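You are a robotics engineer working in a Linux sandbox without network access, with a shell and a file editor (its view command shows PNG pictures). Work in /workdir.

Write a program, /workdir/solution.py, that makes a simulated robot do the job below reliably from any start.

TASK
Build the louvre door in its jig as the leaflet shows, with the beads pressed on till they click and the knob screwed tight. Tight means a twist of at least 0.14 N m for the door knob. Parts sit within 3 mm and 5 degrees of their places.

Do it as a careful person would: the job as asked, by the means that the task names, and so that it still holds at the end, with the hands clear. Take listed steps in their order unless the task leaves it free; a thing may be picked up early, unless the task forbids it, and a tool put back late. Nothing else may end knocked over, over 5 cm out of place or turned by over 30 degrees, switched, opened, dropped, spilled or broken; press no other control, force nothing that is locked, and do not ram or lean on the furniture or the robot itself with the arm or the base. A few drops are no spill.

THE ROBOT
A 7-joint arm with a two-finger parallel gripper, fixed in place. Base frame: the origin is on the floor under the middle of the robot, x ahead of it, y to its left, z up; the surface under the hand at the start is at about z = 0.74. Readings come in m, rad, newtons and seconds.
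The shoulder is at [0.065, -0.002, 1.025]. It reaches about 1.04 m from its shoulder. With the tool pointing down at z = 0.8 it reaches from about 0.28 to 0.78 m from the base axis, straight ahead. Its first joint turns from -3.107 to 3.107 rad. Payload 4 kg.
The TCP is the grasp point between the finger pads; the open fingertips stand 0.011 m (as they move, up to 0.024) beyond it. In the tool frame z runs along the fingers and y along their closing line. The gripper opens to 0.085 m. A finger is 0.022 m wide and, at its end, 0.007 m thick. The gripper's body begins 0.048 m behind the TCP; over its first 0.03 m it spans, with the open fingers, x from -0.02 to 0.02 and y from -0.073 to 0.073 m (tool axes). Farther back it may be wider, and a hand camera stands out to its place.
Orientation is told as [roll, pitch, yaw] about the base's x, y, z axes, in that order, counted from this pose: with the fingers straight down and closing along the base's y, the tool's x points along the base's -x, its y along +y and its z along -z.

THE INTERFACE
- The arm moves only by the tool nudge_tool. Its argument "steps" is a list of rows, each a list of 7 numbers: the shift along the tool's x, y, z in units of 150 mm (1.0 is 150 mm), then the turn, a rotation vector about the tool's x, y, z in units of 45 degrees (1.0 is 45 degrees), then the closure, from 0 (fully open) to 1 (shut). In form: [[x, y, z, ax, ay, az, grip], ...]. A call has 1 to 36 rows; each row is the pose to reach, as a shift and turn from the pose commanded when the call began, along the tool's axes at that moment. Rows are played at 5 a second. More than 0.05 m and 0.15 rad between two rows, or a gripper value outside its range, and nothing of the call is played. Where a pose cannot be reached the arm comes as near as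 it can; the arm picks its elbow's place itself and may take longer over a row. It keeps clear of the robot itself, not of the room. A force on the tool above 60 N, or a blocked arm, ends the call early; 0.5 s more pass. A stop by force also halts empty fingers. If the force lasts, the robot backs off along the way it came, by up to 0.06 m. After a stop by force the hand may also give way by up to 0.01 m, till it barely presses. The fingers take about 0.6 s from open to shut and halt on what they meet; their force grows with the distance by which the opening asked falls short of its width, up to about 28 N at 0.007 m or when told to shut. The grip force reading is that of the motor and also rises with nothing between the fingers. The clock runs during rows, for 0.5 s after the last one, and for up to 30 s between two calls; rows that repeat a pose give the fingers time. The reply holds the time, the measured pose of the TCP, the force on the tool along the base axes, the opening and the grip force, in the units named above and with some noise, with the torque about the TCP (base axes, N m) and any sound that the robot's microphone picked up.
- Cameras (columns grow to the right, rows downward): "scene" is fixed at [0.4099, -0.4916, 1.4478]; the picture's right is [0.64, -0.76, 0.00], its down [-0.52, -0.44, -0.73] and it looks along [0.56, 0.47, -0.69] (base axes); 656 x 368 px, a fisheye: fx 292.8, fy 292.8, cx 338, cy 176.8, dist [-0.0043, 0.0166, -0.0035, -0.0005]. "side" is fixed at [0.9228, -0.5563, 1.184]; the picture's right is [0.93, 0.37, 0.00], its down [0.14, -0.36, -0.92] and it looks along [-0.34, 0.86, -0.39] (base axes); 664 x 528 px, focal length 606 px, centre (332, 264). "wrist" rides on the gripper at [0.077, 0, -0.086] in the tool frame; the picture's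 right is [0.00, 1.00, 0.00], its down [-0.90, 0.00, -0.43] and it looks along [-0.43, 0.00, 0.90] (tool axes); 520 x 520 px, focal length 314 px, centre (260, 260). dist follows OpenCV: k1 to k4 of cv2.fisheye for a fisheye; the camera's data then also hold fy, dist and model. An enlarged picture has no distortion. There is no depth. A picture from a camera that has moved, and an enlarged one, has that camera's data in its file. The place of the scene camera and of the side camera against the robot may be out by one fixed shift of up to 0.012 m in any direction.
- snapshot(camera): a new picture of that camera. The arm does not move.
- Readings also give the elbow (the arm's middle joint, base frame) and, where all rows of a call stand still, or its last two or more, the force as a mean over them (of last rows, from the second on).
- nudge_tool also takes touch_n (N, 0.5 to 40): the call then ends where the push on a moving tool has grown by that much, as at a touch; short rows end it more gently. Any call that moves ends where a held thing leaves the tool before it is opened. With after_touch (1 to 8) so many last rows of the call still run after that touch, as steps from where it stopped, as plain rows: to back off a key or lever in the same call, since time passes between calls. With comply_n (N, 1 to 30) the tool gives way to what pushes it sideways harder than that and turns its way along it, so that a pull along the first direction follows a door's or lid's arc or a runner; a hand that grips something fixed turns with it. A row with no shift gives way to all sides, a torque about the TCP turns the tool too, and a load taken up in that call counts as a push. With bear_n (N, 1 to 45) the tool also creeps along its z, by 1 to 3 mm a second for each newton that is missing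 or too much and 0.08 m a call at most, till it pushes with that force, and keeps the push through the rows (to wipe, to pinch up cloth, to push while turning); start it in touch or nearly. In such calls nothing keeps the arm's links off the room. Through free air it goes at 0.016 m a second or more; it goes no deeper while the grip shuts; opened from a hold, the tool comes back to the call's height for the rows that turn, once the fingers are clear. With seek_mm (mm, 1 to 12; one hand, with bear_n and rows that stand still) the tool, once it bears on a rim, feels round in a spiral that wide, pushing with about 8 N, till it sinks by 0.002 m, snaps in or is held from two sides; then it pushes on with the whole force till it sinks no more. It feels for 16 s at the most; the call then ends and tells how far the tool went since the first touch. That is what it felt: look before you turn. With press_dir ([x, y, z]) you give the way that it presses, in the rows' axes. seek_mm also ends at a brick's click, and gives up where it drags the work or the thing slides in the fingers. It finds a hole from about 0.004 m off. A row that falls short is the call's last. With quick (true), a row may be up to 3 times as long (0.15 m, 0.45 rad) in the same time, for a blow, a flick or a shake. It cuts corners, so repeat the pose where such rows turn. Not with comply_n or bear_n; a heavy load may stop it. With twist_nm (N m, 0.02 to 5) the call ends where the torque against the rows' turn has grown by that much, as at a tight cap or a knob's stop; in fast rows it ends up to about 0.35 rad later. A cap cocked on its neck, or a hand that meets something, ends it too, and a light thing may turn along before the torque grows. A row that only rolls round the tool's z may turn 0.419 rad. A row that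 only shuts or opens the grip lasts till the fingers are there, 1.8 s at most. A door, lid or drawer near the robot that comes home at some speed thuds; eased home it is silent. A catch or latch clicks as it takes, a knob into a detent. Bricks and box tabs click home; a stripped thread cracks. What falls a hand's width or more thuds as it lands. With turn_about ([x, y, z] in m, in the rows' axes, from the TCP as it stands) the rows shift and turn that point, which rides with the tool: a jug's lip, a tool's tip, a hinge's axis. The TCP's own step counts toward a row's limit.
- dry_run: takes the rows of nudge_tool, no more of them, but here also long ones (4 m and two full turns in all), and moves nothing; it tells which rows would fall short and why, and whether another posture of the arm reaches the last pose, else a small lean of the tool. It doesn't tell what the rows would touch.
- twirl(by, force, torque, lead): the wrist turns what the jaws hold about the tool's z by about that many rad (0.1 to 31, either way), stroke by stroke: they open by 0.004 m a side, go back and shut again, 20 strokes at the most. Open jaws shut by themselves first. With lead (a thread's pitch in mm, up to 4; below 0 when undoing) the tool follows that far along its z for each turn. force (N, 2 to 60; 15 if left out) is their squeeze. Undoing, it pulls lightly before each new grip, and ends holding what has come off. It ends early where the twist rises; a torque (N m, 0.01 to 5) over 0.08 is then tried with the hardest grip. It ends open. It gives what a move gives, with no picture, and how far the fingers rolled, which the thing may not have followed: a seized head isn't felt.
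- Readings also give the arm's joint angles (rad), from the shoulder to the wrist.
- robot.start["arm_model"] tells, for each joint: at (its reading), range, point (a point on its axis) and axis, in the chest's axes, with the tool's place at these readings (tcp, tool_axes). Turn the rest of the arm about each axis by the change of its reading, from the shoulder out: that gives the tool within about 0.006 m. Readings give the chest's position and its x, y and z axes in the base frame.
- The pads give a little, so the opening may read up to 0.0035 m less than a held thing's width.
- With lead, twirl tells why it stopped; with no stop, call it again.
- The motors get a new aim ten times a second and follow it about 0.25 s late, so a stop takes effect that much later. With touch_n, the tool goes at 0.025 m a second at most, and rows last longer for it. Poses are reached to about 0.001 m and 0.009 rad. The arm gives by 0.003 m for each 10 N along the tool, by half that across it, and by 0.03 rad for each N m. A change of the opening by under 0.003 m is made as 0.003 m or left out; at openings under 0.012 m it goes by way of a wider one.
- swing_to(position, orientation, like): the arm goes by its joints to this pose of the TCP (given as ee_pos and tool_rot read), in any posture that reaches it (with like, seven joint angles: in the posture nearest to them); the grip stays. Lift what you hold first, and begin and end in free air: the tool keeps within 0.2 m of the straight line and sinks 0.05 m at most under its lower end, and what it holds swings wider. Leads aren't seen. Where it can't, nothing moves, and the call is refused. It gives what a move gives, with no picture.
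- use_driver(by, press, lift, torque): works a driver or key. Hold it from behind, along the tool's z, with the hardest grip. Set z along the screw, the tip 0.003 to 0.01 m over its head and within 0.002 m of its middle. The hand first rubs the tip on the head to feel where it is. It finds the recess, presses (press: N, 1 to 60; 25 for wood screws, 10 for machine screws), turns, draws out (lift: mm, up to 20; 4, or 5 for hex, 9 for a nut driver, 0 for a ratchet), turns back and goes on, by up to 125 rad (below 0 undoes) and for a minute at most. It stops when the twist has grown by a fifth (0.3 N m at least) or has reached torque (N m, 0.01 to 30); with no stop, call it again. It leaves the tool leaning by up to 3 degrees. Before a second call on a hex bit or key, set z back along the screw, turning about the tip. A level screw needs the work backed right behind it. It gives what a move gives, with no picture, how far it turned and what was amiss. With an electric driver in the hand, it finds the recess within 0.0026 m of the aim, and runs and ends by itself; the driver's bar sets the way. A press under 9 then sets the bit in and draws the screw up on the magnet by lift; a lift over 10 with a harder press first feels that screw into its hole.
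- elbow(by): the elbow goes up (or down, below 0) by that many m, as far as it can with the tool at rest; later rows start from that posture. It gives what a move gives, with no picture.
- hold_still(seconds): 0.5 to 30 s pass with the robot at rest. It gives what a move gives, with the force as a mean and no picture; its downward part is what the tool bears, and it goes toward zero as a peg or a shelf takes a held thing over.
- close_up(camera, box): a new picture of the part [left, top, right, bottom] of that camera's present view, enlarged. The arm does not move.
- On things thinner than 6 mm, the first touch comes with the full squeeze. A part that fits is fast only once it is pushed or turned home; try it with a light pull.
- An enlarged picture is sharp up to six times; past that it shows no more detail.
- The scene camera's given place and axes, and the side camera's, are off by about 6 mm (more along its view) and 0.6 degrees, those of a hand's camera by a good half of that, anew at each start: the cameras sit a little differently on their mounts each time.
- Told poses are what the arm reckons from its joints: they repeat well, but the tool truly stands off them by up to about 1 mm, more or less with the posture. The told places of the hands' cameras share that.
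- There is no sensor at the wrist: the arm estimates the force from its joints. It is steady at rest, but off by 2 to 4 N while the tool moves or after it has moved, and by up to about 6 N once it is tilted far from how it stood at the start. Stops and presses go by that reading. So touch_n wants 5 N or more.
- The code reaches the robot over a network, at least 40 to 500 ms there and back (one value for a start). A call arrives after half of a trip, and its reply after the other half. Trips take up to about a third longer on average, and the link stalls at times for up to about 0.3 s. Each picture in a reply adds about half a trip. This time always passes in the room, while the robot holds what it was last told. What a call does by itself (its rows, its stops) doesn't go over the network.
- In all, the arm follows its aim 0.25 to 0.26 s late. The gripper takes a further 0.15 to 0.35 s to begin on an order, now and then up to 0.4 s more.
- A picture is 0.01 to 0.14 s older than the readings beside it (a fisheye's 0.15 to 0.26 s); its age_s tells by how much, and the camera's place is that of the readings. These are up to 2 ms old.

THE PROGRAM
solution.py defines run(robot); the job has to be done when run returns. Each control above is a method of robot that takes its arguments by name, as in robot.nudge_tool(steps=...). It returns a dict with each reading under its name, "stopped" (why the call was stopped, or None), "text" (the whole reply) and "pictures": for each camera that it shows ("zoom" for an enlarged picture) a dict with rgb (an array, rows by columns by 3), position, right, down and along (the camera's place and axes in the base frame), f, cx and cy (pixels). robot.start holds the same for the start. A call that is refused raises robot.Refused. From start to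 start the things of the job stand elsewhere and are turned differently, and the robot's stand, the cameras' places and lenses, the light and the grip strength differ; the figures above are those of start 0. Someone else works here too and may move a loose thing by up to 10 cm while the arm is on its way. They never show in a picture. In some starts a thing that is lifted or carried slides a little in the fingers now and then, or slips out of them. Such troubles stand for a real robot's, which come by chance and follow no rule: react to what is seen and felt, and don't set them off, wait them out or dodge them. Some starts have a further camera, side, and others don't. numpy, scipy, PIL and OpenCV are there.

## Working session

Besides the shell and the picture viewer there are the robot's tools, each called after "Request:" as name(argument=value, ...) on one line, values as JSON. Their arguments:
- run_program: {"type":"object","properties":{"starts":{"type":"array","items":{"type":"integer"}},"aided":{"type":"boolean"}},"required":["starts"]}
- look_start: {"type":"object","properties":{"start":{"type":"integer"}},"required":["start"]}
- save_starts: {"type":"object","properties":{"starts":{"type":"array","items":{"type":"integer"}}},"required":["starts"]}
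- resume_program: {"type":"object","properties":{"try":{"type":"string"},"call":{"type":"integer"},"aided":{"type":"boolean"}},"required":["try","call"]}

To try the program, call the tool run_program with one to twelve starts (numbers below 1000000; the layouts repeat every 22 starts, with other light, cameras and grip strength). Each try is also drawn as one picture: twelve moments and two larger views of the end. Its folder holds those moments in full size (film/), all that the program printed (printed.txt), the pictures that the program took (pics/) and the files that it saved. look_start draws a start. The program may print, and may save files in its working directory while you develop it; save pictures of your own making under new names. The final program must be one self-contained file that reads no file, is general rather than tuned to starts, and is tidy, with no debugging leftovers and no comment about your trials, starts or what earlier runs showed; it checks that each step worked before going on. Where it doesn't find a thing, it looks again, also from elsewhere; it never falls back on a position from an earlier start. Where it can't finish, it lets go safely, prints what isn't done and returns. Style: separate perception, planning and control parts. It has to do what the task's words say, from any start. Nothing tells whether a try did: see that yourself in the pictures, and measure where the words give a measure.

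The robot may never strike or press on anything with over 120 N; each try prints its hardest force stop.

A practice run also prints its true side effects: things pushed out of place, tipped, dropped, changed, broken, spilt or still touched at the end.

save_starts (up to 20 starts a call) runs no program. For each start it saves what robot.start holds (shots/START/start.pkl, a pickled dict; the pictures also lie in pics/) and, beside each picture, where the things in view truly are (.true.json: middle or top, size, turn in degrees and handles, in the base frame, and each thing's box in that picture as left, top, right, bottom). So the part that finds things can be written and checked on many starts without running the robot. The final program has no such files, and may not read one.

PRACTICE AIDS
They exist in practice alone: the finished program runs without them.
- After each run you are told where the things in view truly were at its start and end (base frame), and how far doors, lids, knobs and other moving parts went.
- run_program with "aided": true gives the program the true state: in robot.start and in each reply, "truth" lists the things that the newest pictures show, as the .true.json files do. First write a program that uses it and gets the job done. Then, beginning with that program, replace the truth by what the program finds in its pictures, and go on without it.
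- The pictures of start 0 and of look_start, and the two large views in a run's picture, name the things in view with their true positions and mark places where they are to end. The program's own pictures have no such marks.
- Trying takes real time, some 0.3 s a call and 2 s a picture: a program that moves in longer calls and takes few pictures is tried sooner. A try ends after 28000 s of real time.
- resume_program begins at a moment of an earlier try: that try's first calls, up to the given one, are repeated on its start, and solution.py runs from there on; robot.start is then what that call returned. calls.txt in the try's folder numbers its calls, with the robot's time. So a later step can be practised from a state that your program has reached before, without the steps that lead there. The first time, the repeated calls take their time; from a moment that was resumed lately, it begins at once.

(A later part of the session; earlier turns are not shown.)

```bash
cd /workdir; cat dev/src/54_builder.py; ls dev dev/tails 2>/dev/null
```

```text
# ======================================================================================
# The job: the leaflet's steps
# ======================================================================================

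ATTEMPTS = 9


def both_ways(pose, cost=0):
    return [(cost, pose), (cost, pose @ turn(z=180))]


def all_round(pose):
    return [(0, pose @ turn(z=yaw)) for yaw in ALL_ROUND]


def slot_of(slat, slots):
    """The key of the slot that the slat has both its ends in, or None."""
    for key, slot in slots.items():
        ends = apply(inv(slot) @ slat.pose, grid((-73.5, 73.5), [0], [15]))
        if slat.aligned_with(slot, 40, 15) and (abs(ends[:, 1]) < 3).all() and (ends[:, 2] < 11).all():
            return key
    return None


class Builder:
    """Builds the door step by step."""

    def __init__(self, robot):
        self.arm, self.world = Arm(robot), World()
        self.lookout = Lookout(self.arm, self.world)
        self.handler = Handler(self.arm, self.world, self.lookout)
        self.jig = None
        self.goal = None                # where the part in the hand is to go

    def steps(self):
        """The job as (name, method, arguments)."""
        return [('finding the kit', self.begin), ('first stile', self.stile), ('second stile', self.stile),
                ('left rail', self.rail, -1), ('right rail', self.rail, 1),
                *[(f'peg {k + 1}', self.peg, *corner) for k, corner in enumerate(itertools.product((-1, 1), (-1, 1)))],
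                *[(f'slat {k + 1}', self.slat) for k in range(len(SLOT_X))],
                ('far bead', self.bead, PLAIN_STILE), ('near bead', self.bead, KNOB_STILE),
                ('knob', self.knob), ('tightening the knob', self.tighten)]

    def build(self):
        steps = self.steps()
        while steps and self.attempt(*steps[0]):
            steps.pop(0)
        self.attempt('clearing off', self.clear_off)
        print('Not done: ' + ', '.join(name for name, *_ in steps) if steps else 'The door is built.')

    def attempt(self, name, step, *arguments):
        """Tries a step until it has worked. A part that will not go in is put back and taken anew."""
        for count in range(ATTEMPTS):
            try:
                if self.arm.held and (self.goal is None or count % 3 == 0):
                    self.handler.leave(self.handler.taken.pose)
                step(*arguments)
                return True
            except Setback as setback:
                print(f'{name}: {setback}')
                if isinstance(setback, Dropped):
                    self.handler.lose(setback.position)
        return False

    def begin(self):
        self.jig = self.lookout.find_the_kit()

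    def clear_off(self):
        if self.arm.held:
            self.arm.touch(shift(z=-150) @ self.arm.aim)
            self.handler.let_go()
        self.arm.set_gap(FULL_GAP / 2)
        if self.jig is not None:
            self.lookout.look_at(self.jig[:3, 3], 300)

    # ---- what the steps share --------------------------------------------------------

    def choose(self, *shapes):
        """The part to go on with: the one in the hand, or else a loose one, after a look at it. Strays come first."""
        if self.arm.held:
            return self.handler.taken
        if not self.world.loose(*shapes):
            self.lookout.take_stock(self.lookout.survey())
        if not self.world.loose(*shapes):
            raise Setback(f'no {shapes[0].name} is to be found')
        thing = min(self.world.loose(*shapes), key=lambda thing: (
            thing.tries - 4.5 * thing.astray, norm(thing.position - (SHOULDER + self.jig[:3, 3]) / 2)))
        thing.tries += 1
        if thing.astray or thing.shape in PATTERNS:
            self.lookout.locate(thing)
        return thing

    def fetch(self, thing, goals):
        """Takes the part, unless it is in the hand; returns the pose among goals(stance) that it goes to."""
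        if not self.arm.held:
            self.goal = None
            self.goal = self.handler.fetch(thing, goals)
        return self.goal.copy()

    def lower(self, *part_poses, **options):
        """Moves the held part slowly through these poses; True where it has met something."""
        return self.arm.touch(*map(self.handler.tool_for, part_poses), **options)

    def end_first(self, entry, half, dip):
        """Lets a bar into a gap that it only just fits: one end goes in and up to its wall, then the other."""
        tilt = turn(y=np.degrees(dip / half))
        return self.lower(entry @ shift(-1.5, 0, 7) @ tilt, entry @ shift(-1.5) @ tilt,
                          entry @ shift(1.3) @ tilt, entry @ shift(1.3, 0, -dip), force=14, step=1.5)

    def height_over(self, goal):
        return difference(goal, self.handler.part_pose)[2]

    def settle(self, goal, within, at_worst=0.0):
        """Sees to it that the held part is down to within so much of its goal, feeling round for it if need be."""
        for options in ({}, {'seek_mm': 4}):
            if self.height_over(goal) > within:
                self.arm.bear(12, **options)
        if self.height_over(goal) > max(within, at_worst):
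            self.back_out(goal)

    def back_out(self, goal):
        self.arm.withdraw(shift(*30 * goal[:3, 2]) @ self.arm.aim)
        raise Setback(f'the {self.arm.held.shape.name} does not go in')

    def confirm(self, thing, goal, height=2.0):
        """Checks by a picture that a part which has been let go lies at its goal."""
        fit = Fit([self.arm.look()], thing.shape, goal, (1, 1, 0.3, 0.1, 0.1, 0.3), reach=2.5)
        if fit.support() < 0.6 or (abs(difference(goal, fit.pose)) > (2.5, 1.7, height, 2, 1, 1)).any():
            raise Setback(f'the {thing.shape.name} does not lie as it should')

    def accept(self, place, thing, pose):
        self.world.fitted[place], thing.pose, thing.astray = thing, pose, False

    def sight(self, views, thing):
        """Corrects the pose of a stile or rail in the door by these pictures."""
        screens = [*self.world.all(PEG, BEAD), Thing(self.arm.held.shape, self.handler.part_pose)]
        fit = Fit(views, thing.shape, thing.pose, (1, 1, 0.02, 0.003, 0.003, 0.3), reach=2.5, screens=screens)
        if fit.support() > 0.5 and steps_between(thing.pose, fit.pose, 2.4, 1.5) < 1:
            thing.pose = fit.pose

    # ---- the steps -------------------------------------------------------------------

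    def stile(self):
        thing = self.choose(*STILES)
        goal = self.fetch(thing, lambda _: [(0, self.jig @ shift(y=-STILE_Y * slot_side(thing.shape)))])
        self.handler.hover(goal @ shift(z=22))
        outward = -1.5 * slot_side(thing.shape)
        self.lower(goal @ shift(z=16), goal @ shift(z=5), goal @ shift(0, outward, 4.5), goal @ shift(0, outward, -7), force=12)
        self.settle(goal, 0.9, at_worst=1.5)
        self.confirm(self.handler.let_go(), goal, height=1.5)
        self.accept(thing.shape.name, thing, goal)

    def rail(self, side):
        goal = self.fetch(self.choose(RAIL), lambda _: both_ways(self.jig @ shift(side * RAIL_X) @ turn(z=90)))
        self.handler.hover(goal @ shift(z=38))
        outward = shift(*self.jig[:3, 0] * side * 1.2)
        self.end_first(outward @ goal @ shift(z=15), 66, 3.2)
        self.lower(outward @ goal @ shift(z=9), goal @ shift(z=5), goal @ shift(z=-8), force=14)
        self.settle(goal, 1.8)
        thing = self.handler.let_go()
        self.confirm(thing, goal)
        self.accept(('rail', side), thing, goal)

    def peg(self, x, y):
        if not any(peg.tries for peg in self.world.all(PEG)):
            self.lookout.locate_pegs()
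        rail, corner = self.world.fitted['rail', x], self.jig @ shift(x * RAIL_X, y * STILE_Y)
        goal = self.fetch(self.choose(PEG), lambda stance: all_round(corner @ shift(z=3 if stance.upright else 18)))
        short = max(difference(corner, goal)[2] - 3, 3)     # by so much the hand leaves it short of home
        goal[:3, 3] = apply(corner, (0, 0, 3))
        self.sight(self.handler.hover(goal @ shift(z=41), apply(corner, [(0, 0, 30), (0, 0, 55)])), rail)
        goal[:3, 3] = min(apply(rail.pose, grid((-STILE_Y, STILE_Y), [0], [0])), key=lambda hole: norm(hole - corner[:3, 3]))
        self.lower(goal @ shift(z=38), goal @ shift(z=short), force=12, step=2)
        self.settle(goal, 25)
        out = max(self.height_over(goal), 3)
        thing = self.handler.let_go(rise=out + 20)
        if not any(abs(self.handler.press(apply(goal, (0, 0, 42)), force, out + 15)) < 2 for force in (25, 45)):
            raise Setback('the peg does not go home')
        self.accept(('peg', x, y), thing, goal)

    def slat(self):
        thing = self.choose(SLAT)
        free = {k: self.jig @ slot for k, slot in enumerate(SLOTS) if ('slat', k) not in self.world.fitted}
        if self.arm.held or slot_of(thing, free) is None:
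            self.insert_slat(thing, free)
        index = slot_of(thing, free)
        goal = free[index] @ shift(z=-SLOT_DEPTH)
        if self.push_slat(goal) > 2.5:
            raise Setback('the slat does not go home')
        self.confirm(thing, goal)
        self.accept(('slat', index), thing, goal)

    def insert_slat(self, thing, free):
        """Starts a slat in a pair of slots as deep as the hand can go, and lets it slide in."""
        def goals(stance):
            """The hand needs room on the slat's lower side to hold it by its faces, on its upper side by its edges."""
            slot, ways = (min(free), ((19.5, 0), (8, 0))) if stance.upright else (max(free), ((12, 0), (8, 0), (7, 8)))
            return [goal for rank, (depth, flatter) in enumerate(ways)
                    for goal in both_ways(free[slot] @ turn(x=flatter) @ shift(z=-depth), 3 * rank)]

        goal = self.fetch(thing, goals)
        depth = (30 - (inv(self.jig) @ goal)[2, 3]) / goal[2, 2]
        mouth = goal @ shift(z=depth)
        self.handler.stand_on(self.jig @ shift(RAIL_X, 0, 30) @ turn(z=heading((inv(self.jig) @ mouth)[:3, 0])))
        self.handler.hover(mouth @ shift(-16 * np.sign(inv(self.arm.held.pose)[0, 0]), 0, 22), freedom=GAUGED)
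        self.end_first(mouth @ shift(z=0.5), 73.5, 5)
        self.lower(goal, force=10)
        if self.height_over(mouth) > -5.5:
            self.back_out(mouth)
        self.handler.let_go(6 if self.handler.grip.stance.upright else 4)
        thing.pose = goal

    def push_slat(self, goal):
        """Pushes a slat down its slots with the shut fingers; returns by how much it still stands out."""
        arm, top = self.arm, goal @ shift(z=30)
        side = 90 * np.sign(arm.aim[:3, 0] @ self.jig[:3, 1])
        axes = frame(axes=self.jig[:3, :3]) @ turn(y=20) @ turn(z=side) @ DOWNWARD
        far, near, home = (shift(*apply(top, (0, 0, back)) + (0, 0, 1)) @ axes @ shift(z=-fingertip(0)) for back in (45, 28, 0.5))
        arm.set_gap(0)
        arm.travel(self.world, far)
        arm.touch(near, home, force=10, step=5)
        short = (arm.pose[:3, 3] - home[:3, 3]) @ top[:3, 2]
        arm.withdraw(far)
        return short

    def bead(self, shape):
        stile, side = self.world.fitted[shape.name], slot_side(shape)
        seat = inv(stile.pose) @ self.fetch(self.choose(BEAD), lambda _: both_ways(stile.pose @ shift(0, side * PIN_Y, 30)))
        self.sight(self.handler.hover(stile.pose @ shift(0, -24 * side, 32) @ seat), stile)
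        goal, self.arm.heard = stile.pose @ seat, ''
        self.arm.line(self.handler.tool_for(goal @ shift(z=30)))
        self.lower(goal @ shift(z=12), goal @ shift(z=-8), force=10, step=1.5)
        self.settle(goal, 4)
        thing = self.handler.let_go()
        self.confirm(thing, goal)
        for x, force in ((0, 30), (0, 45), (-PIN_X, 45), (PIN_X, 45)):
            if 'snap' not in self.arm.heard:
                self.handler.press(apply(goal, (x, 0, 8)), force)
        if 'snap' not in self.arm.heard:
            raise Setback('the bead has not clicked')
        self.accept(('bead', side), thing, goal)

    def knob(self):
        stud = self.world.fitted[KNOB_STILE.name].pose @ shift(0, STUD_Y, 30)
        goal = self.fetch(self.choose(KNOB), lambda _: all_round(stud @ shift(z=6))) @ shift(z=-6)
        self.handler.hover(goal @ shift(z=35), apply(goal, [(0, 0, 0), (0, 0, 60)]), freedom=UNTILTED)
        self.lower(goal @ shift(z=20), goal @ shift(z=-5), force=7, step=2)
        self.settle(goal, 9.5)
        self.accept('knob', self.handler.hand_over(), goal)

    def tighten(self):
        arm, knob = self.arm, self.world.fitted['knob']
        tight = any('torque asked' in self.screw(knob, 31) for _ in range(5))
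        height = self.handler.press(apply(knob.pose, (0, 0, 32)), 0)
        if tight and height > 1.5:          # it has jammed on its way down
            self.screw(knob, -2 * np.pi * np.clip(7 - height, 1, 2))
        if abs(height) > 1.5 or not tight:
            raise Setback('the knob is not screwed down')

    def screw(self, knob, angle):
        """Turns the knob on its stud, with the fingertips just clear of the bead; returns why the turning has ended."""
        arm, tool = self.arm, self.handler.upright_at(apply(knob.pose, (0, 0, 14)), KNOB_WIDTH)
        arm.set_gap(KNOB_WIDTH + 16)
        ending = 'blocked' if arm.touch(tool, force=10, step=5) else str(arm.twirl(angle)['stopped'])
        arm.set_gap(KNOB_WIDTH + 16)
        arm.withdraw(shift(z=45) @ arm.aim)
        return ending


def run(robot):
    Builder(robot).build()
dev:
build.py
ev.sh
lib0.py
prog.py
src
sub.py
tails
tr.sh
truth.py
viz.py

dev/tails:
cal0.py
drop.py
log.py
small.py
survey0.py
t1.py
trace.py
x1.py
x2.py
x4.py
x5.py
```

```bash
cd /workdir; cat dev/tails/log.py dev/tails/trace.py dev/tails/t1.py dev/tails/drop.py dev/tails/x5.py dev/build.py dev/ev.sh dev/tr.sh; cat dev/viz.py
```

```text
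import pickle, time
np.set_printoptions(precision=2, suppress=True, linewidth=170)
LOG = []
_init = View.__init__
def _view_init(self, picture, gap, optics):
    _init(self, picture, gap, optics)
    self.index = len(LOG)
    LOG.append(dict({k: v for k, v in picture.items() if k != 'rgb'}, gap=gap / 1000, png=cv2.imencode('.png', self.rgb)[1]))
View.__init__ = _view_init
def six(T): return difference(np.eye(4), T)
def dump(extra=None): pickle.dump((LOG, extra), open('log.pkl', 'wb'))
def _wrap(cls, name, after):
    f = getattr(cls, name)
    def g(self, *a, **k):
        r = f(self, *a, **k); after(self, r, *a, **k); return r
    setattr(cls, name, g)
TR = []
KNOWN = ('clock', 'ee_pos', 'tool_rot', 'force', 'moment', 'finger_gap', 'gripper_force', 'joint angles', 'elbow', 'chest position', 'chest axes', 'mean force', 'stopped')
CALLS = [0]
class Counting:
    def __init__(s, r): s.r = r; s.start = r.start; s.Refused = r.Refused
    def __getattr__(s, n):
        f = getattr(s.r, n)
        def g(**k):
            CALLS[0] += 1; r = f(**k)
            if n not in ('snapshot', 'close_up'):
                o = {a: b for a, b in k.items() if a != 'steps'}
                tr(f"  #{CALLS[0]} {n[:5]} n={len(k.get('steps', []))} {o or ''} F={np.round(r.get('mean force', r['force']), 1)} gap={r['finger_gap']*1000:.1f} {(r['stopped'] or '').replace('the force on the tool changed by as much as was asked; the commanded pose now lies on the row', 'TOUCH').replace('s line, as far along as the tool got', '')} {' / '.join(l for l in r['text'].splitlines() if l.split(':')[0] not in KNOWN and not l.startswith(('joints allow', 'stopped')))[:260]}")
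            return r
        return g
def tr(s): TR.append(s)
B = [None]
def rel(T): return difference(B[0].jig, T) if B[0] is not None and B[0].jig is not None else six(T)
def _played(self, r, poses, *a, **k):
    TR[-1] += f" | err={difference(poses[-1], self.pose).round(1)}" + (f" part={apply(inv(B[0].jig), (self.pose @ self.held.pose)[:3, 3]).round(1)}" if self.held else '')
_wrap(Arm, 'play', _played)
_wrap(Arm, 'look', lambda s, r: tr(f"  view {r.index} q={np.round(s.reply['joint angles'], 1)}"))
FITS = []
QUIET = [False]; HUNTS = []
def _fitted(s, r, views, shape, guess, *a, **k):
    if QUIET[0]: return
    FITS.append((len(TR), [v.index for v in views], shape.name, guess, s.pose, [(t.shape.name, t.pose) for t in k.get('screens', ())]))
    if shape is not JIG: tr(f"  fit{len(FITS)-1} {shape.name} v{[v.index for v in views]} d={difference(guess, s.pose)} sup={s.support():.2f}/{s.support(NOTCH, SPOT):.2f} n={s.weights.sum():.0f}")
_wrap(Fit, '__init__', _fitted)
def save(extra=None):
    b = B[0]; open('trace.txt', 'w').write('\n'.join(TR) + '\n')
    dump(dict(colour=b.arm.optics.table_colour, mount=b.arm.optics.mount_error, J=b.jig, fits=FITS, hunts=HUNTS, table=b.world.table, things=[(t.shape.name, t.pose) for t in b.world.things]))
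def where(shape, pose): return f"at={apply(inv(B[0].jig) @ pose, shape.middle).round(1)} up={pose[2, :3].round(2)} yaw={heading((inv(B[0].jig) @ pose)[:3, 2 if shape in (PEG, KNOB) else 0]):.0f}"
_find = Hunt.find
def _found(s):
    QUIET[0] = True; m, p = _find(s); QUIET[0] = False
    HUNTS.append(dict(name=s.shape.name, views=[v.index for v in s.views], known=[(t.shape.name, t.pose) for t in s.known], seats=s.seats, merit=m, pose=p))
    tr(f"  HUNT{len(HUNTS)-1} {s.shape.name} v{HUNTS[-1]['views']} m={m:.2f} " + (f"sc={s.score(p):.2f} {where(s.shape, p)}" if p is not None else ''))
    return m, p
Hunt.find = _found
_wrap(Hunt, 'likeliest', lambda s, r: tr(f"  likely v{[v.index for v in s.views]} " + ' '.join(f"{s.score(p):.2f}@{apply(inv(B[0].jig) @ p, s.shape.middle).round()}" for p in r[:4])))
_choose_drag = choose_drag
def choose_drag(w, t):
    a, b = _choose_drag(w, t); tr(f"  DRAG {t.shape.name} {rel(a)[:3].round()} -> {rel(b)[:3].round()}"); return a, b
RESUME = None
CKPT = []
def checkpoint(step):
    b = B[0]; a = b.arm; T = b.world.things
    CKPT.append(pickle.loads(pickle.dumps(dict(step=step, calls=CALLS[0], things=[(t.shape.name, t.pose) for t in T], marks=[(t.astray, t.tries) for t in T], fitted={k: T.index(t) for k, t in b.world.fitted.items() if t in T},
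        arm=(a.aim, a.bias, a.closure, a.accounts), optics=vars(a.optics), jig=b.jig, table=b.world.table, clutter=b.world.clutter))))
    pickle.dump(CKPT, open('ckpt.pkl', 'wb'))
def restore(c):
    b = B[0]; a = b.arm; S = {s.name: s for s in globals().values() if isinstance(s, Shape)}
    for (n, p), m in zip(c['things'], c['marks']): t = b.world.add(S[n], p); t.astray, t.tries = m
    b.world.fitted = {k: b.world.things[i] for k, i in c['fitted'].items()}
    a.aim, a.bias, a.closure, a.accounts = c['arm']; vars(a.optics).update(c['optics']); b.jig, b.world.table, b.world.clutter = c['jig'], c['table'], c['clutter']; CALLS[0] = c['calls']
_print = print
def print(*a): tr('!! ' + ' '.join(map(str, a))); _print(*a)
_wrap(Handler, 'press', lambda s, r, *a, **k: tr(f'  press height {r:.2f}'))
_wrap(Builder, 'push_slat', lambda s, r, *a, **k: tr(f'  push short {r:.2f}'))
_ginit = Grip.__init__
def _grip_init(s, a, *args): _ginit(s, a, *args); s.args = args
Grip.__init__ = _grip_init
_take = Handler.take
def _taken(s, thing, grip): tr(f'  TAKE {thing.shape.name} {where(thing.shape, thing.pose)} {tuple(map(float, grip.args))} w={grip.stance.width:.1f}'); return _take(s, thing, grip)
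Handler.take = _taken
_leave = Handler.leave
def _left(s, spot): tr(f'  LEAVE {where(s.taken.shape, spot)}'); return _leave(s, spot)
Handler.leave = _left
_steps = Builder.steps; _attempt = Builder.attempt
STEP = [-1]; LAST = 99
def _att(s, name, *a):
    names = [n for n, *_ in _steps(s)] + ['clearing off']; STEP[0] = k = names.index(name) - 1
    if k >= 0 and not s.arm.held: checkpoint(k)
    tr(f'== {k} {name}')
    return _attempt(s, name, *a)
Builder.attempt = _att
Builder.steps = lambda s: _steps(s)[RESUME['step'] + 1 if RESUME else 0:LAST + 2]
def run(robot):
    b = B[0] = Builder(Counting(robot))
    try:
        if RESUME: restore(RESUME)
        b.build()
    except Exception as e:
        import traceback; tr(traceback.format_exc()); print('END', repr(e))
    save()
# practice only: lets go of a carried part after a random way
RNG = [None]; BUDGET = [None]; WANT = [lambda name: None]
_play0 = Arm.play
def _play(s, poses, rest=1, **o):
    poses = list(poses)
    if s.held and BUDGET[0] is not None and 'bear_n' not in o:
        prev = s.aim
        for k, p in enumerate(poses):
            BUDGET[0] -= norm(p[:3, 3] - prev[:3, 3]); prev = p
            if BUDGET[0] < 0:
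                BUDGET[0] = None; lost, s.held = s.held, None
                go = (poses + [poses[-1]] * 4)[:k + 4]
                if k > 24: _play0(s, go[:k - 8], 0, **o); go = go[k - 8:]; k = 8
                if 'touch_n' in o: go = go[:k + 1] + [go[k]] * 3
                rows = s.rows(go); c = float(np.clip(1 - (s.gap + 5) / FULL_GAP, 0, 1))
                for r in rows[max(k - 1, 0):]: r[6] = c
                s.call('nudge_tool', steps=rows, **o); s.aim = s.pose; s.closure = c
                at = apply(s.pose, lost.position)
                s.line(shift(z=12) @ s.aim)
                tr(f'  PROVOKED {lost.shape.name} at {apply(inv(B[0].jig), at).round()}')
                raise Dropped(lost.shape.name, at)
    return _play0(s, poses, rest, **o)
Arm.play = _play
_take1 = Handler.take
def _take_d(s, thing, grip):
    if RNG[0] is None: RNG[0] = np.random.default_rng(int(abs(s.arm.pose[:3, 3]).sum() * 1000) % 100000)
    BUDGET[0] = WANT[0](thing.shape.name)
    return _take1(s, thing, grip)
Handler.take = _take_d
ODDS = {'knob stile': .25, 'plain stile': .25, 'rail': .25, 'peg': .35, 'slat': .25, 'bead': .2, 'knob': .3}
DONE = set()
def _want(name):
    if STEP[0] in DONE: return None
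    DONE.add(STEP[0])
    return RNG[0].uniform(10, 500) if RNG[0].random() < ODDS[name] else None
WANT[0] = _want
def _att5(s, name, *a):
    ok = _att(s, name, *a)
    if not ok: tr('!! GAVE UP ' + name); save()
    if not ok and s.arm.held: s.arm.touch(shift(z=-150) @ s.arm.aim); s.handler.let_go()
    if not ok: s.world.things = [t for t in s.world.things if not t.astray]
    return ok or STEP[0] >= 4
Builder.attempt = _att5
import sys,glob,pickle,base64,zlib
src=''.join(open(f).read().rstrip('\n')+'\n\n\n' for f in sorted(glob.glob('/workdir/dev/src/*.py')))
src=src.rstrip('\n')+'\n'
open('/workdir/dev/prog.py','w').write(src)
for t in sys.argv[1:]:
    if t.startswith('resume:'):
        _,run,step=t.split(':'); C=pickle.load(open(f'/workdir/runs/{run}/ckpt.pkl','rb'))
        c=[c for c in C if c['step']==int(step)][0]; print('resume at call',c['calls'])
        src+=f"\nimport base64,zlib\nRESUME=pickle.loads(zlib.decompress(base64.b64decode({base64.b64encode(zlib.compress(pickle.dumps(c)))!r})))\n"
    else: src+='\n\n'+open(f'/workdir/dev/tails/{t}.py').read()
open('/workdir/solution.py','w').write(src)
compile(src,'solution.py','exec'); print('built',len(src.splitlines()),'lines')
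#!/bin/bash
# events of a run, from the first trouble of each step on
for d in "$@"; do echo "#### $d"; awk '/^==/{h=$0; on=0} /PROVOKED|^!!/{if(!on){print h; on=1}} on && /PROVOKED|^!!|HUNT|TAKE|LEAVE|DRAG/{print}' runs/$d/trace.txt | sed -e 's/ v\[\([0-9]*\),[0-9, ]*\]/ v\1/; s/\.0,/,/g; s/\.0)/)/; s/  */ /g; s/\[ /[/g; s/has slipped out of the fingers/SLIP/' | awk '!(/^!!/ && $0==p){print} {p=$0}' | cut -c1-130; done
#!/bin/bash
# usage: tr.sh run pattern-from [lines] [width]
sed -n "/$2/,\$p" /workdir/runs/$1/trace.txt | grep -v '^  view' | sed -E 's/ +/ /g; s/\[ /[/g; s/ \]/]/g; s/-0\. /0 /g; s/([0-9])\. /\1 /g; s/([0-9])\.\]/\1]/g; s/nudge //; s/stopped in row/row/; s/\{.touch_n.: ([0-9]+)\}/T\1/' | cut -c1-${4:-230} | head -${3:-60}
import sys,pickle,time; sys.path.insert(0,'/workdir/dev')
from prog import *
np.set_printoptions(precision=2,suppress=True,linewidth=200)
def draw(fit,k=2,idx=None):
    out=[]
    for e in fit.edges:
        im=cv2.resize(e.view.rgb[...,::-1],None,fx=k,fy=k,interpolation=cv2.INTER_CUBIC)
        im[cv2.resize(e.covered,None,fx=k,fy=k,interpolation=cv2.INTER_NEAREST)>0,0]=90
        px=e.view.project(apply(fit.pose,e.points)); ag=e.agreement(fit.pose)
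        for p,a in zip(px,ag): cv2.circle(im,tuple((((p+.5)*k-.5)*16).astype(int)),14,(255,255,0) if a>.5 else (0,0,255),-1,cv2.LINE_AA,4)
        out.append(im)
    return out
def tile(ims,cols,W=None,name='tmp/a.png'):
    W=W or ims[0].shape[0]; ims=[cv2.resize(i,(W,W),interpolation=cv2.INTER_AREA) for i in ims]
    while len(ims)%cols: ims.append(0*ims[0])
    cv2.imwrite('/workdir/'+name,np.vstack([np.hstack(ims[k:k+cols]) for k in range(0,len(ims),cols)]))
def six(T): return difference(np.eye(4),T)
def loadlog(d):
    L,extra=pickle.load(open(f'/workdir/runs/{d}/log.pkl','rb')); o=Optics()
    class Lazy:
        def __len__(s): return len(L)
        def __getitem__(s,k):
            if isinstance(k,slice): return [s[i] for i in range(len(L))[k]]
            p=L[k]; return View(dict(p,rgb=cv2.imdecode(p['png'],1)),p['gap']*1000,o)
    V=Lazy(); V.optics=o; V.raw=L
    if isinstance(extra,dict) and 'colour' in extra: o.table_colour=extra['colour']; o.mount_error=extra['mount']
    else: o.table_colour=table_colour(V[:12])
    return V,extra
import prog as _p
SHAPES={s.name:s for s in vars(_p).values() if isinstance(s,Shape)}
def overlay(v,shape,pose,k=2,screens=()):
    """model edges at a pose, coloured by agreement"""
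    e=Edges(v,shape,pose,v.covered(screens)).measure(.5)
    class F: edges=[e]
    F.pose=pose
    return draw(F,k)[0]
def showfits(d,ids,cols=3,W=620,crop=None):
    V,X=loadlog(d); ims=[]
    for i in ids:
        _,vs,name,guess,pose,scr=X['fits'][i]
        for j in vs:
            im=overlay(V[j],SHAPES[name],pose,2,[Thing(SHAPES[n],p) for n,p in scr])
            if crop: x,y,s=crop; im=im[2*y:2*(y+s),2*x:2*(x+s)].copy()
            cv2.putText(im,f'fit{i} v{j} {name}',(5,25),0,.8,(0,255,255),2); ims.append(im)
    tile(ims,cols,W)
def showviews(d,ids,cols=3,W=520):
    V,X=loadlog(d); ims=[]
    for j in ids:
        im=V[j].rgb[...,::-1].copy(); cv2.putText(im,f'v{j}',(5,20),0,.6,(0,255,255),2); ims.append(im)
    tile(ims,cols,W)
def world_of(X):
    w=World()
    for n,p in X['things']: w.add(SHAPES[n],p)
    return w
```

```bash
cd /workdir; dev/ev.sh 029_start100 | cut -c1-170 | head -120
```

```text
#### 029_start100
== 0 first stile
 PROVOKED plain stile at [-259. 36. 58.]
!! first stile: the plain stile SLIP
 HUNT0 plain stile v22 m=1.60 sc=0.36 at=[-311.5 9.6 2.8] up=[-0. 0.01 1. ] yaw=86
 TAKE plain stile at=[-311.5 9.6 2.8] up=[-0. 0.01 1. ] yaw=86 (-20, 14, 12, 0, 0, 0, 0) w=44.0
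== 5 peg 2
 PROVOKED peg at [-228. 105. 39.]
!! peg 2: the peg SLIP
 HUNT1 peg v54 m=1.49 sc=0.54 at=[-338.4 108.4 -8. ] up=[1. -0. -0.] yaw=-180
 TAKE peg at=[-338.4 108.4 -8. ] up=[1. -0. -0.] yaw=-180 (0, 0.7, 14, 0, -45, 0, 0) w=8.0
!! peg 2: the peg does not go home
 HUNT2 peg v66 m=1.50 sc=0.55 at=[-131.1 75.3 34. ] up=[1. -0. 0.] yaw=175
 TAKE peg at=[-131.1 75.3 34. ] up=[1. -0. 0.] yaw=175 (0, 0.7, 14, 180, 45, 0, 0) w=8.0
== 6 peg 3
 PROVOKED peg at [-95. 95. 44.]
!! peg 3: the peg SLIP
 HUNT3 peg v80 m=1.49 sc=0.54 at=[-203.7 133. -0.4] up=[0.89 0. -0.45] yaw=170
 TAKE peg at=[-203.7 133. -0.4] up=[0.89 0. -0.45] yaw=170 (-7.5, 0.7, 14, 0, -45, 0, 0) w=8.0
!! peg 3: the peg does not go home
 HUNT4 peg v92 m=0.89 sc=0.21 at=[119.5 37.4 1.7] up=[1. 0. 0.] yaw=90
 HUNT5 peg v96 m=0.71 sc=0.02 at=[26.7 -108. 18.8] up=[1. 0. -0.01] yaw=0
 HUNT6 peg v100 m=0.78 sc=0.05 at=[103.9 -108.5 19.4] up=[1. 0. -0.] yaw=-0
 HUNT7 peg v113 m=0.79 sc=0.31 at=[-387.2 110.9 -8.7] up=[0.58 -0. 0.81] yaw=-119
 HUNT8 peg v117 m=0.65 sc=0.20 at=[-3.9 69.6 20.6] up=[0.88 0. 0.48] yaw=2
 HUNT9 peg v121 m=0.76 sc=0.29 at=[-386.9 111.2 -8.4] up=[0.61 0. 0.79] yaw=-120
!! peg 3: the peg is not to be seen
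 HUNT10 peg v129 m=0.94 sc=0.29 at=[150. -85.4 11.3] up=[0.17 -0. 0.98] yaw=-145
 HUNT11 peg v133 m=0.71 sc=0.03 at=[37.3 -108. 18.1] up=[1. -0. -0.01] yaw=0
 HUNT12 peg v137 m=0.72 sc=0.02 at=[46.4 -108.5 21.1] up=[1. 0. -0.] yaw=-0
 HUNT13 peg v151 m=0.55 sc=0.23 at=[624. -174.2 -12.6] up=[1. 0. -0.01] yaw=-90
 HUNT14 peg v155 m=0.50 sc=0.19 at=[624.1 -172.4 -13.7] up=[1. 0. -0.02] yaw=-90
 HUNT15 peg v159 m=0.58 sc=0.31 at=[-270.4 -219. -13.8] up=[1. 0. -0.] yaw=180
!! peg 3: the peg is not to be seen
 HUNT16 peg v167 m=0.94 sc=0.28 at=[147.9 -85.2 11.2] up=[0.12 -0. 0.99] yaw=-104
 HUNT17 peg v171 m=0.73 sc=0.03 at=[4.6 -107.9 19.4] up=[1. 0. -0.] yaw=0
 HUNT18 peg v175 m=0.72 sc=0.03 at=[41.1 -108.2 19.4] up=[1. 0. -0.] yaw=0
 HUNT19 peg v189 m=0.28 sc=0.19 at=[620.7 -160.3 27.9] up=[0.11 0. -0.99] yaw=-44
 HUNT20 peg v193 m=0.59 sc=0.26 at=[623.5 -9.7 -12.7] up=[1. -0. 0.] yaw=-90
 HUNT21 peg v197 m=0.41 sc=0.14 at=[624.1 -191.3 -13.6] up=[1. 0. -0.] yaw=-90
!! peg 3: the peg is not to be seen
 TAKE peg at=[-428.3 137.8 15. ] up=[-0. 0. 1.] yaw=11 (0, 30, 14, 0, -10, 0, 0) w=8.0
 LEAVE at=[-251. 80. 9.] up=[0. 0. 1.] yaw=10
 HUNT22 peg v207 m=1.45 sc=0.54 at=[-250.9 80.1 8.2] up=[0. -0. -1.] yaw=120
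 TAKE peg at=[-250.9 80.1 8.2] up=[0. -0. -1.] yaw=120 (0, 30, 14, 0, 0, 0, 0) w=8.0
 LEAVE at=[-251. 80. 9.] up=[0. 0. 1.] yaw=10
 HUNT23 peg v217 m=1.50 sc=0.55 at=[-251.1 80.1 8.6] up=[0. -0. -1.] yaw=-76
 TAKE peg at=[-251.1 80.1 8.6] up=[0. -0. -1.] yaw=-76 (0, 30, 14, 180, 0, 0, 0) w=8.0
 LEAVE at=[-251. 80. 9.] up=[0. 0. 1.] yaw=10
 HUNT24 peg v227 m=1.49 sc=0.53 at=[-251. 80.2 8.7] up=[0. 0. 1.] yaw=-107
 TAKE peg at=[-251. 80.2 8.7] up=[0. 0. 1.] yaw=-107 (0, 30, 14, 0, 0, 0, 0) w=8.0
 LEAVE at=[-251. 80. 9.] up=[0. 0. 1.] yaw=10
 HUNT25 peg v237 m=1.50 sc=0.56 at=[-251.1 80.6 8.6] up=[0. -0. 1.] yaw=76
 TAKE peg at=[-251.1 80.6 8.6] up=[0. -0. 1.] yaw=76 (0, 30, 14, 180, 0, 0, 0) w=8.0
 LEAVE at=[-251. 80. 9.] up=[0. 0. 1.] yaw=10
 HUNT26 peg v247 m=1.48 sc=0.56 at=[-251.2 80.1 8.7] up=[0. -0. 1.] yaw=-14
!! peg 3: no way to take the peg
 HUNT27 peg v255 m=1.49 sc=0.54 at=[-251. 80.1 8.7] up=[0. 0. 1.] yaw=-16
 TAKE peg at=[-251. 80.1 8.7] up=[0. 0. 1.] yaw=-16 (0, 30, 14, 315, 0, 0, 0) w=8.0
 LEAVE at=[-251. 80. 9.] up=[0. 0. 1.] yaw=10
 HUNT28 peg v265 m=1.51 sc=0.55 at=[-250.9 80. 8.6] up=[0.01 -0. 1. ] yaw=-46
 TAKE peg at=[-250.9 80. 8.6] up=[0.01 -0. 1. ] yaw=-46 (0, 30, 14, 0, 0, 0, 0) w=8.0
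 LEAVE at=[-251. 80. 9.] up=[0. 0. 1.] yaw=10
 HUNT29 peg v275 m=1.52 sc=0.57 at=[-250.7 80. 9. ] up=[0.01 -0. 1. ] yaw=-83
 TAKE peg at=[-250.7 80. 9. ] up=[0.01 -0. 1. ] yaw=-83 (0, 30, 14, 0, 0, 0, 0) w=8.0
 LEAVE at=[-251. 80. 9.] up=[0. 0. 1.] yaw=10
 HUNT30 peg v285 m=1.48 sc=0.53 at=[-250.4 79.3 8.7] up=[0. 0. 1.] yaw=-39
 TAKE peg at=[-250.4 79.3 8.7] up=[0. 0. 1.] yaw=-39 (0, 30, 14, 0, 0, 0, 0) w=8.0
 LEAVE at=[-251. 80. 9.] up=[0. 0. 1.] yaw=10
 HUNT31 peg v295 m=1.46 sc=0.55 at=[-250.7 80.1 8.6] up=[0. -0. 1.] yaw=84
 TAKE peg at=[-250.7 80.1 8.6] up=[0. -0. 1.] yaw=84 (0, 30, 14, 180, 0, 0, 0) w=8.0
 LEAVE at=[-251. 80. 9.] up=[0. 0. 1.] yaw=10
 HUNT32 peg v305 m=1.46 sc=0.54 at=[-250.4 79.6 8.6] up=[0. 0. -1.] yaw=-112
!! peg 3: no way to take the peg
 HUNT33 peg v313 m=1.47 sc=0.55 at=[-250.5 79.6 8.5] up=[0. -0. 1.] yaw=-40
 TAKE peg at=[-250.5 79.6 8.5] up=[0. -0. 1.] yaw=-40 (0, 30, 14, 0, 0, 0, 0) w=8.0
 LEAVE at=[-251. 80. 9.] up=[0. 0. 1.] yaw=10
 HUNT34 peg v323 m=1.49 sc=0.55 at=[-251. 80.1 8.5] up=[0.01 -0. 1. ] yaw=72
 TAKE peg at=[-251. 80.1 8.5] up=[0.01 -0. 1. ] yaw=72 (0, 30, 14, 180, 0, 0, 0) w=8.0
 LEAVE at=[-251. 80. 9.] up=[0. 0. 1.] yaw=10
 HUNT35 peg v333 m=1.50 sc=0.55 at=[-250.8 80.3 8.5] up=[0. 0. 1.] yaw=-66
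 TAKE peg at=[-250.8 80.3 8.5] up=[0. 0. 1.] yaw=-66 (0, 30, 14, 0, 0, 0, 0) w=8.0
 LEAVE at=[-251. 80. 9.] up=[0. 0. 1.] yaw=10
 HUNT36 peg v343 m=1.47 sc=0.53 at=[-251.2 81. 8.4] up=[0. -0. 1.] yaw=31
 TAKE peg at=[-251.2 81. 8.4] up=[0. -0. 1.] yaw=31 (0, 30, 14, 225, 0, 0, 0) w=8.0
 LEAVE at=[-492.1 -32.6 9.1] up=[0. 0. 1.] yaw=10
 HUNT37 peg v353 m=1.48 sc=0.55 at=[-491.8 -33. 8.7] up=[0. -0. 1.] yaw=6
 TAKE peg at=[-491.8 -33. 8.7] up=[0. -0. 1.] yaw=6 (0, 30, 14, 315, 0, 0, 0) w=8.0
 LEAVE at=[-436.6 4.9 9.1] up=[0. 0. 1.] yaw=10
 HUNT38 peg v363 m=1.46 sc=0.53 at=[-436.6 4.7 8.7] up=[0.01 0. 1. ] yaw=-60
!! peg 3: no way to take the peg
 HUNT39 peg v371 m=1.44 sc=0.53 at=[-436.6 4.8 8.7] up=[0. 0. 1.] yaw=-31
 TAKE peg at=[-436.6 4.8 8.7] up=[0. 0. 1.] yaw=-31 (0, 30, 14, 0, 0, 0, 0) w=8.0
 LEAVE at=[-251. 80. 9.] up=[0. 0. 1.] yaw=10
 HUNT40 peg v381 m=1.49 sc=0.54 at=[-251.3 81.1 8.9] up=[0.01 -0. 1. ] yaw=-85
 TAKE peg at=[-251.3 81.1 8.9] up=[0.01 -0. 1. ] yaw=-85 (0, 30, 14, 0, 0, 0, 0) w=8.0
 LEAVE at=[-251. 80. 9.] up=[0. 0. 1.] yaw=10
 HUNT41 peg v391 m=1.48 sc=0.53 at=[-250.5 79.9 8.7] up=[0.01 -0. 1. ] yaw=87
 TAKE peg at=[-250.5 79.9 8.7] up=[0.01 -0. 1. ] yaw=87 (0, 30, 14, 180, 0, 0, 0) w=8.0
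 LEAVE at=[-251. 80. 9.] up=[0. 0. 1.] yaw=10
 HUNT42 peg v401 m=1.50 sc=0.55 at=[-251.1 80.8 8.7] up=[0. -0. 1.] yaw=-121
 TAKE peg at=[-251.1 80.8 8.7] up=[0. -0. 1.] yaw=-121 (0, 30, 14, 45, 0, 0, 0) w=8.0
 LEAVE at=[-251. 80. 9.] up=[0. 0. 1.] yaw=10
 HUNT43 peg v411 m=1.48 sc=0.54 at=[-250.5 79.9 8.5] up=[0. 0. 1.] yaw=4
 TAKE peg at=[-250.5 79.9 8.5] up=[0. 0. 1.] yaw=4 (0, 30, 14, 315, 0, 0, 0) w=8.0
 LEAVE at=[-251. 80. 9.] up=[0. 0. 1.] yaw=10
 HUNT44 peg v421 m=1.48 sc=0.57 at=[-250.8 80.1 8.8] up=[0. -0. 1.] yaw=-156
!! peg 3: no way to take the peg
!! GAVE UP peg 3
== 7 peg 4
!! peg 4: no peg is to be found
!! GAVE UP peg 4
== 11 slat 4
!! slat 4: the slat SLIP
 HUNT45 slat v522 m=1.30 sc=0.33 at=[177.7 -13.6 24.9] up=[0. -0. 1.] yaw=89
 TAKE slat at=[177.7 -13.6 24.9] up=[0. -0. 1.] yaw=89 (0, 21, 9, 0, 0, 0, 0) w=6.0
== 14 slat 7
 PROVOKED slat at [85. -13. 55.]
!! slat 7: the slat SLIP
 HUNT46 slat v540 m=1.38 sc=0.46 at=[125.7 -3.3 33.6] up=[0. -1. -0.07] yaw=94
```

```bash
cd /workdir; dev/tr.sh 029_start100 'TAKE peg at=.-338' 45 260
```

```text
 TAKE peg at=[-338.4 108.4 -8] up=[1 0 -0] yaw=-180 (0.0, 0.7, 14.0, 0.0, -45.0, 0.0, 0.0) w=8.0
 #189 n=4 F=[-0.2 0.4 -0.1] gap=22.1 | err=[-0.1 -0.3 -0.1 0 -0.1 0.1]
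 #190 n=21 F=[-2.3 -1.1 2.6] gap=22.1 
 #191 n=9 F=[-0.3 1.3 3] gap=22.1 | err=[0.5 0.1 -0.1 0 -0.1 -0.3]
 fit44 peg v[58, 59] d=[-0.36 -0.04 0.03 0.19 0.01 0] sup=0.98/0.00 n=150
 #194 n=12 T9 F=[-1.4 -0.1 2.4] gap=22.1 | err=[-0.1 -0.3 0 -0.2 -0.2 -0]
 #195 n=4 F=[-1.4 -0.1 2.4] gap=7.7 | err=[-0.1 -0.3 -0.1 -0.2 -0.2 -0]
 #196 n=6 F=[-0.7 0.4 2] gap=7.7 | err=[0.1 -0.6 -0.4 -0.2 -0.2 -0] part=[-359.2 108 26.8]
 #197 n=20 F=[-0.6 2.7 -2.1] gap=7.7 | err=[0.2 0 0.5 -0.1 0.2 -0.2] part=[-146.9 88 43.4]
 fit45 peg v[60, 61] d=[-1.62 -0.28 -0.57 0.01 1.33 0.08] sup=0.92/0.00 n=81
 fit46 rail v[60, 61] d=[-0.25 0.73 0 0 0 -0.01] sup=0.88/0.97 n=339
 #200 n=16 T12 F=[-1.1 1.3 0.7] gap=8.0 row 13: TOUCH' | err=[-10.1 0.3 -10 -0.1 -0.1 0.3] part=[-147.7 89.1 29.2]
 #201 n=13 {'bear_n': 12, 'press_dir': [0.6905803725627684, -0.0002691962683406685, 0.7232556094247975]} F=[-2.9 -0.7 10.8] gap=8.0 | err=[0.5 1 -0.2 -0.3 -0.7 0.7] part=[-148.1 90 29.3]
 #202 n=13 {'bear_n': 12, 'press_dir': [0.6997160753466034, -0.01214457259564719, 0.7143178027027013], 'seek_mm': 4} F=[-0.2 1.4 6.9] gap=8.0 the tool went since the first touch: [0.001, -0.0036, -0.0047] | err=[0.7 -1.6 6 -3.2 0.5 -3.1] part=[-144.9 90.3 24.3
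 #203 n=4 F=[-1 3.3 -2.1] gap=19.5 | err=[0.3 -0.3 -0.3 0.1 0 0]
 #204 n=6 F=[0.1 2.5 -1.8] gap=19.5 | err=[4.9 -2.2 3.6 0.4 0.1 -0.3]
 #205 n=4 F=[1.5 1.8 -3.6] gap=19.5 | err=[0.1 0 -0.2 0.4 0.1 -0.3]
 #206 n=4 F=[0.6 2.4 -3.6] gap=0.0 | err=[0.1 0 -0.2 -0.1 0 0]
 #207 n=11 F=[-0.6 2.4 -1] gap=0.0 | err=[-0.4 0.2 -0.1 0.1 0.3 0]
 #208 n=19 {'touch_n': 7.0} F=[-0.6 0.4 1.5] gap=0.0 row 18: TOUCH' | err=[-0.2 0.6 -7.4 0.1 0.3 0]
 #209 n=13 {'bear_n': 25, 'press_dir': [-0.0001811325009054836, 7.244155593607717e-05, 0.9999999809716188]} F=[2.2 2 20.5] gap=0.0 | err=[-0.2 7 3.6 -1.2 0.3 0.1]
 #210 n=6 F=[0.3 1.5 0.5] gap=0.0 | err=[0.5 -6.2 20.5 1.3 -0.2 0.1]
 #211 n=7 F=[-0.6 2.4 -2.9] gap=0.0 | err=[-0.2 -0.2 -0.3 0.3 -0.1 0.1]
 press height -8.16
 #212 n=4 F=[-0.6 2.5 -3.1] gap=0.0 | err=[-0.2 -0.2 -0.1 0.2 0 0]
 #213 n=5 F=[-1.2 1.6 -1.6] gap=0.0 | err=[-0.2 -0.4 -0.2 -0.2 -0.2 0.1]
 #214 n=19 {'touch_n': 7.0} F=[0.8 0.5 4.1] gap=0.0 | err=[-0.1 0.8 -1.6 -0.3 -0.2 0.2]
 #215 n=7 F=[0.5 0.3 -0.3] gap=0.0 | err=[-0.2 0.5 -0.2 -0.2 -0.2 0]
 press height -10.36
!! peg 2: the peg does not go home
 #216 n=4 F=[0 0.8 0.4] gap=9.9 | err=[0.3 0.3 0.2 -0.2 0.2 0]
 #217 n=6 F=[-1.1 -0.5 -0.2] gap=9.9 | err=[0.3 -0.4 -0.4 -0.2 0.2 0]
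 #218 n=4 F=[-1.2 -0.5 -0.3] gap=0.0 | err=[0.1 -0.4 -0.2 -0.2 0.2 0]
 #219 n=6 F=[0.4 1.8 -0.1] gap=0.0 | err=[-0.3 -0.6 -0.1 -0.2 0 -0.1]
 #221 n=18 F=[-0.9 2 0] gap=0.0 | err=[0 0.2 -0.2 0.2 0.1 -0]
 #223 n=8 F=[-1 0.4 0.2] gap=0.0 | err=[-0.1 -0.4 -0.6 0.2 -0.1 0]
 #225 n=19 F=[0.3 1.5 -0.8] gap=0.0 | err=[0.2 0.2 0.1 0.1 0 -0.1]
 likely v[62, 63, 64, 65] 0.59@[-131 75 33] 0.39@[-140 76 31] 0.38@[-135 74 22] 0.34@[-147 89 14]
 #227 n=21 F=[0.2 1.2 0] gap=0.0 
 #228 n=11 F=[-0.6 1.9 1.5] gap=0.0 | err=[-0.4 0.4 -0.1 0.1 0 -0.2]
 #230 n=18 F=[1.2 -0.6 0.2] gap=0.0 | err=[-0.4 0.1 -0.3 0.1 0.2 0]
 #232 n=8 F=[0.7 -0.1 -1] gap=0.0 | err=[0.3 0.1 -0.4 0 -0.2 0.1]
 #234 n=19 F=[0.4 1.4 -0.4] gap=0.0 | err=[0.3 0.2 0 0 -0.2 0]
 likely v[66, 67, 68, 69] 0.56@[-131 75 34] 0.40@[-129 74 23] 0.39@[-139 75 31] 0.37@[-147 88 13]
 HUNT2 peg v[66, 67, 68, 69] m=1.50 sc=0.55 at=[-131.1 75.3 34] up=[1 0 0] yaw=175
```

```bash
cd /workdir; dev/tr.sh 029_start100 'TAKE peg at=.-203' 32 260 | tail -22
```

```text
 fit52 peg v[86, 87] d=[-1.16 0.29 0.1 0.42 1.38 -0.02] sup=0.97/0.00 n=99
 fit53 rail v[86, 87] d=[0.01 -1.1 -0.01 0 0 -0.01] sup=0.85/0.97 n=340
 #298 n=16 T12 F=[-0.5 3.3 3.6] gap=7.7 row 13: TOUCH' | err=[-9.6 -0.7 -10.6 -0.1 0 -0.2] part=[148.5 -87.3 29.2]
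 #299 n=13 {'bear_n': 12, 'press_dir': [0.6896815745828909, -0.007364065795197103, 0.724075338770647]} F=[-1.8 2.4 11.3] gap=7.7 | err=[0.3 -0.7 0.1 0.2 -0.4 -0.4] part=[147.9 -87 29.1]
 #300 n=13 {'bear_n': 12, 'press_dir': [0.6946980259753357, -0.0, 0.7193015033391572], 'seek_mm': 4} F=[-2 0.2 10.2] gap=8.0 the tool went since the first touch: [0.0008, 0.0036, -0.0054] | err=[2.4 -3.1 5.2 1.7 -0.4 2.7] part=[145.8 -83.2 23.8]
 #301 n=4 F=[-0.3 0.9 3.2] gap=19.5 | err=[-0.1 -0.6 0.1 0 -0.1 -0]
 #302 n=6 F=[0 2 1.4] gap=19.5 heard: thud, thud | err=[3.6 -0.6 1.9 0.6 0.8 0.1]
 #303 n=3 F=[0.9 0.3 1.2] gap=19.5 | err=[0.1 0.5 0 0 0.2 0.1]
 #304 n=4 F=[1.1 0.1 1.1] gap=0.0 | err=[0.1 0.3 0.1 0 0.1 0.1]
 #305 n=11 F=[0.8 2.2 -0.1] gap=0.0 | err=[0 0.1 -0.7 0.1 -0.1 -0.1]
 #306 n=19 {'touch_n': 7.0} F=[1.3 2.2 2.2] gap=0.0 | err=[0.7 0.3 0.1 0.1 -0.1 -0.1]
 #307 n=7 F=[0.2 2.1 1.5] gap=0.0 | err=[0.3 0.1 0.4 0.1 -0.1 -0.1]
 press height -12.14
 #308 n=4 F=[0.2 2.1 1.4] gap=0.0 | err=[0.2 0.1 0.2 0.1 -0.1 -0.1]
 #309 n=5 F=[0.2 2.1 1.4] gap=0.0 | err=[0.3 0.1 0.4 0.1 -0.1 -0.1]
 #310 n=18 {'touch_n': 7.0} F=[-1 0.9 0] gap=0.0 | err=[0 0.8 -0.1 0 -0.1 -0.1]
 #311 n=7 F=[-1.1 -0.5 -0.1] gap=0.0 | err=[0.4 0.3 -0.1 0.1 -0.1 -0.1]
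 press height -11.94
!! peg 3: the peg does not go home
 #312 n=4 F=[-1.1 -0.4 -0.5] gap=9.9 | err=[0.3 0.2 0 0.1 -0.1 -0.1]
 #313 n=5 F=[0.2 1 2] gap=9.9 | err=[0 -0.4 -0.5 0.1 -0.1 -0.1]
 #314 n=4 F=[0.2 1 2] gap=0.0 | err=[0 -0.2 -0.4 0.1 -0.1 -0.1]
```

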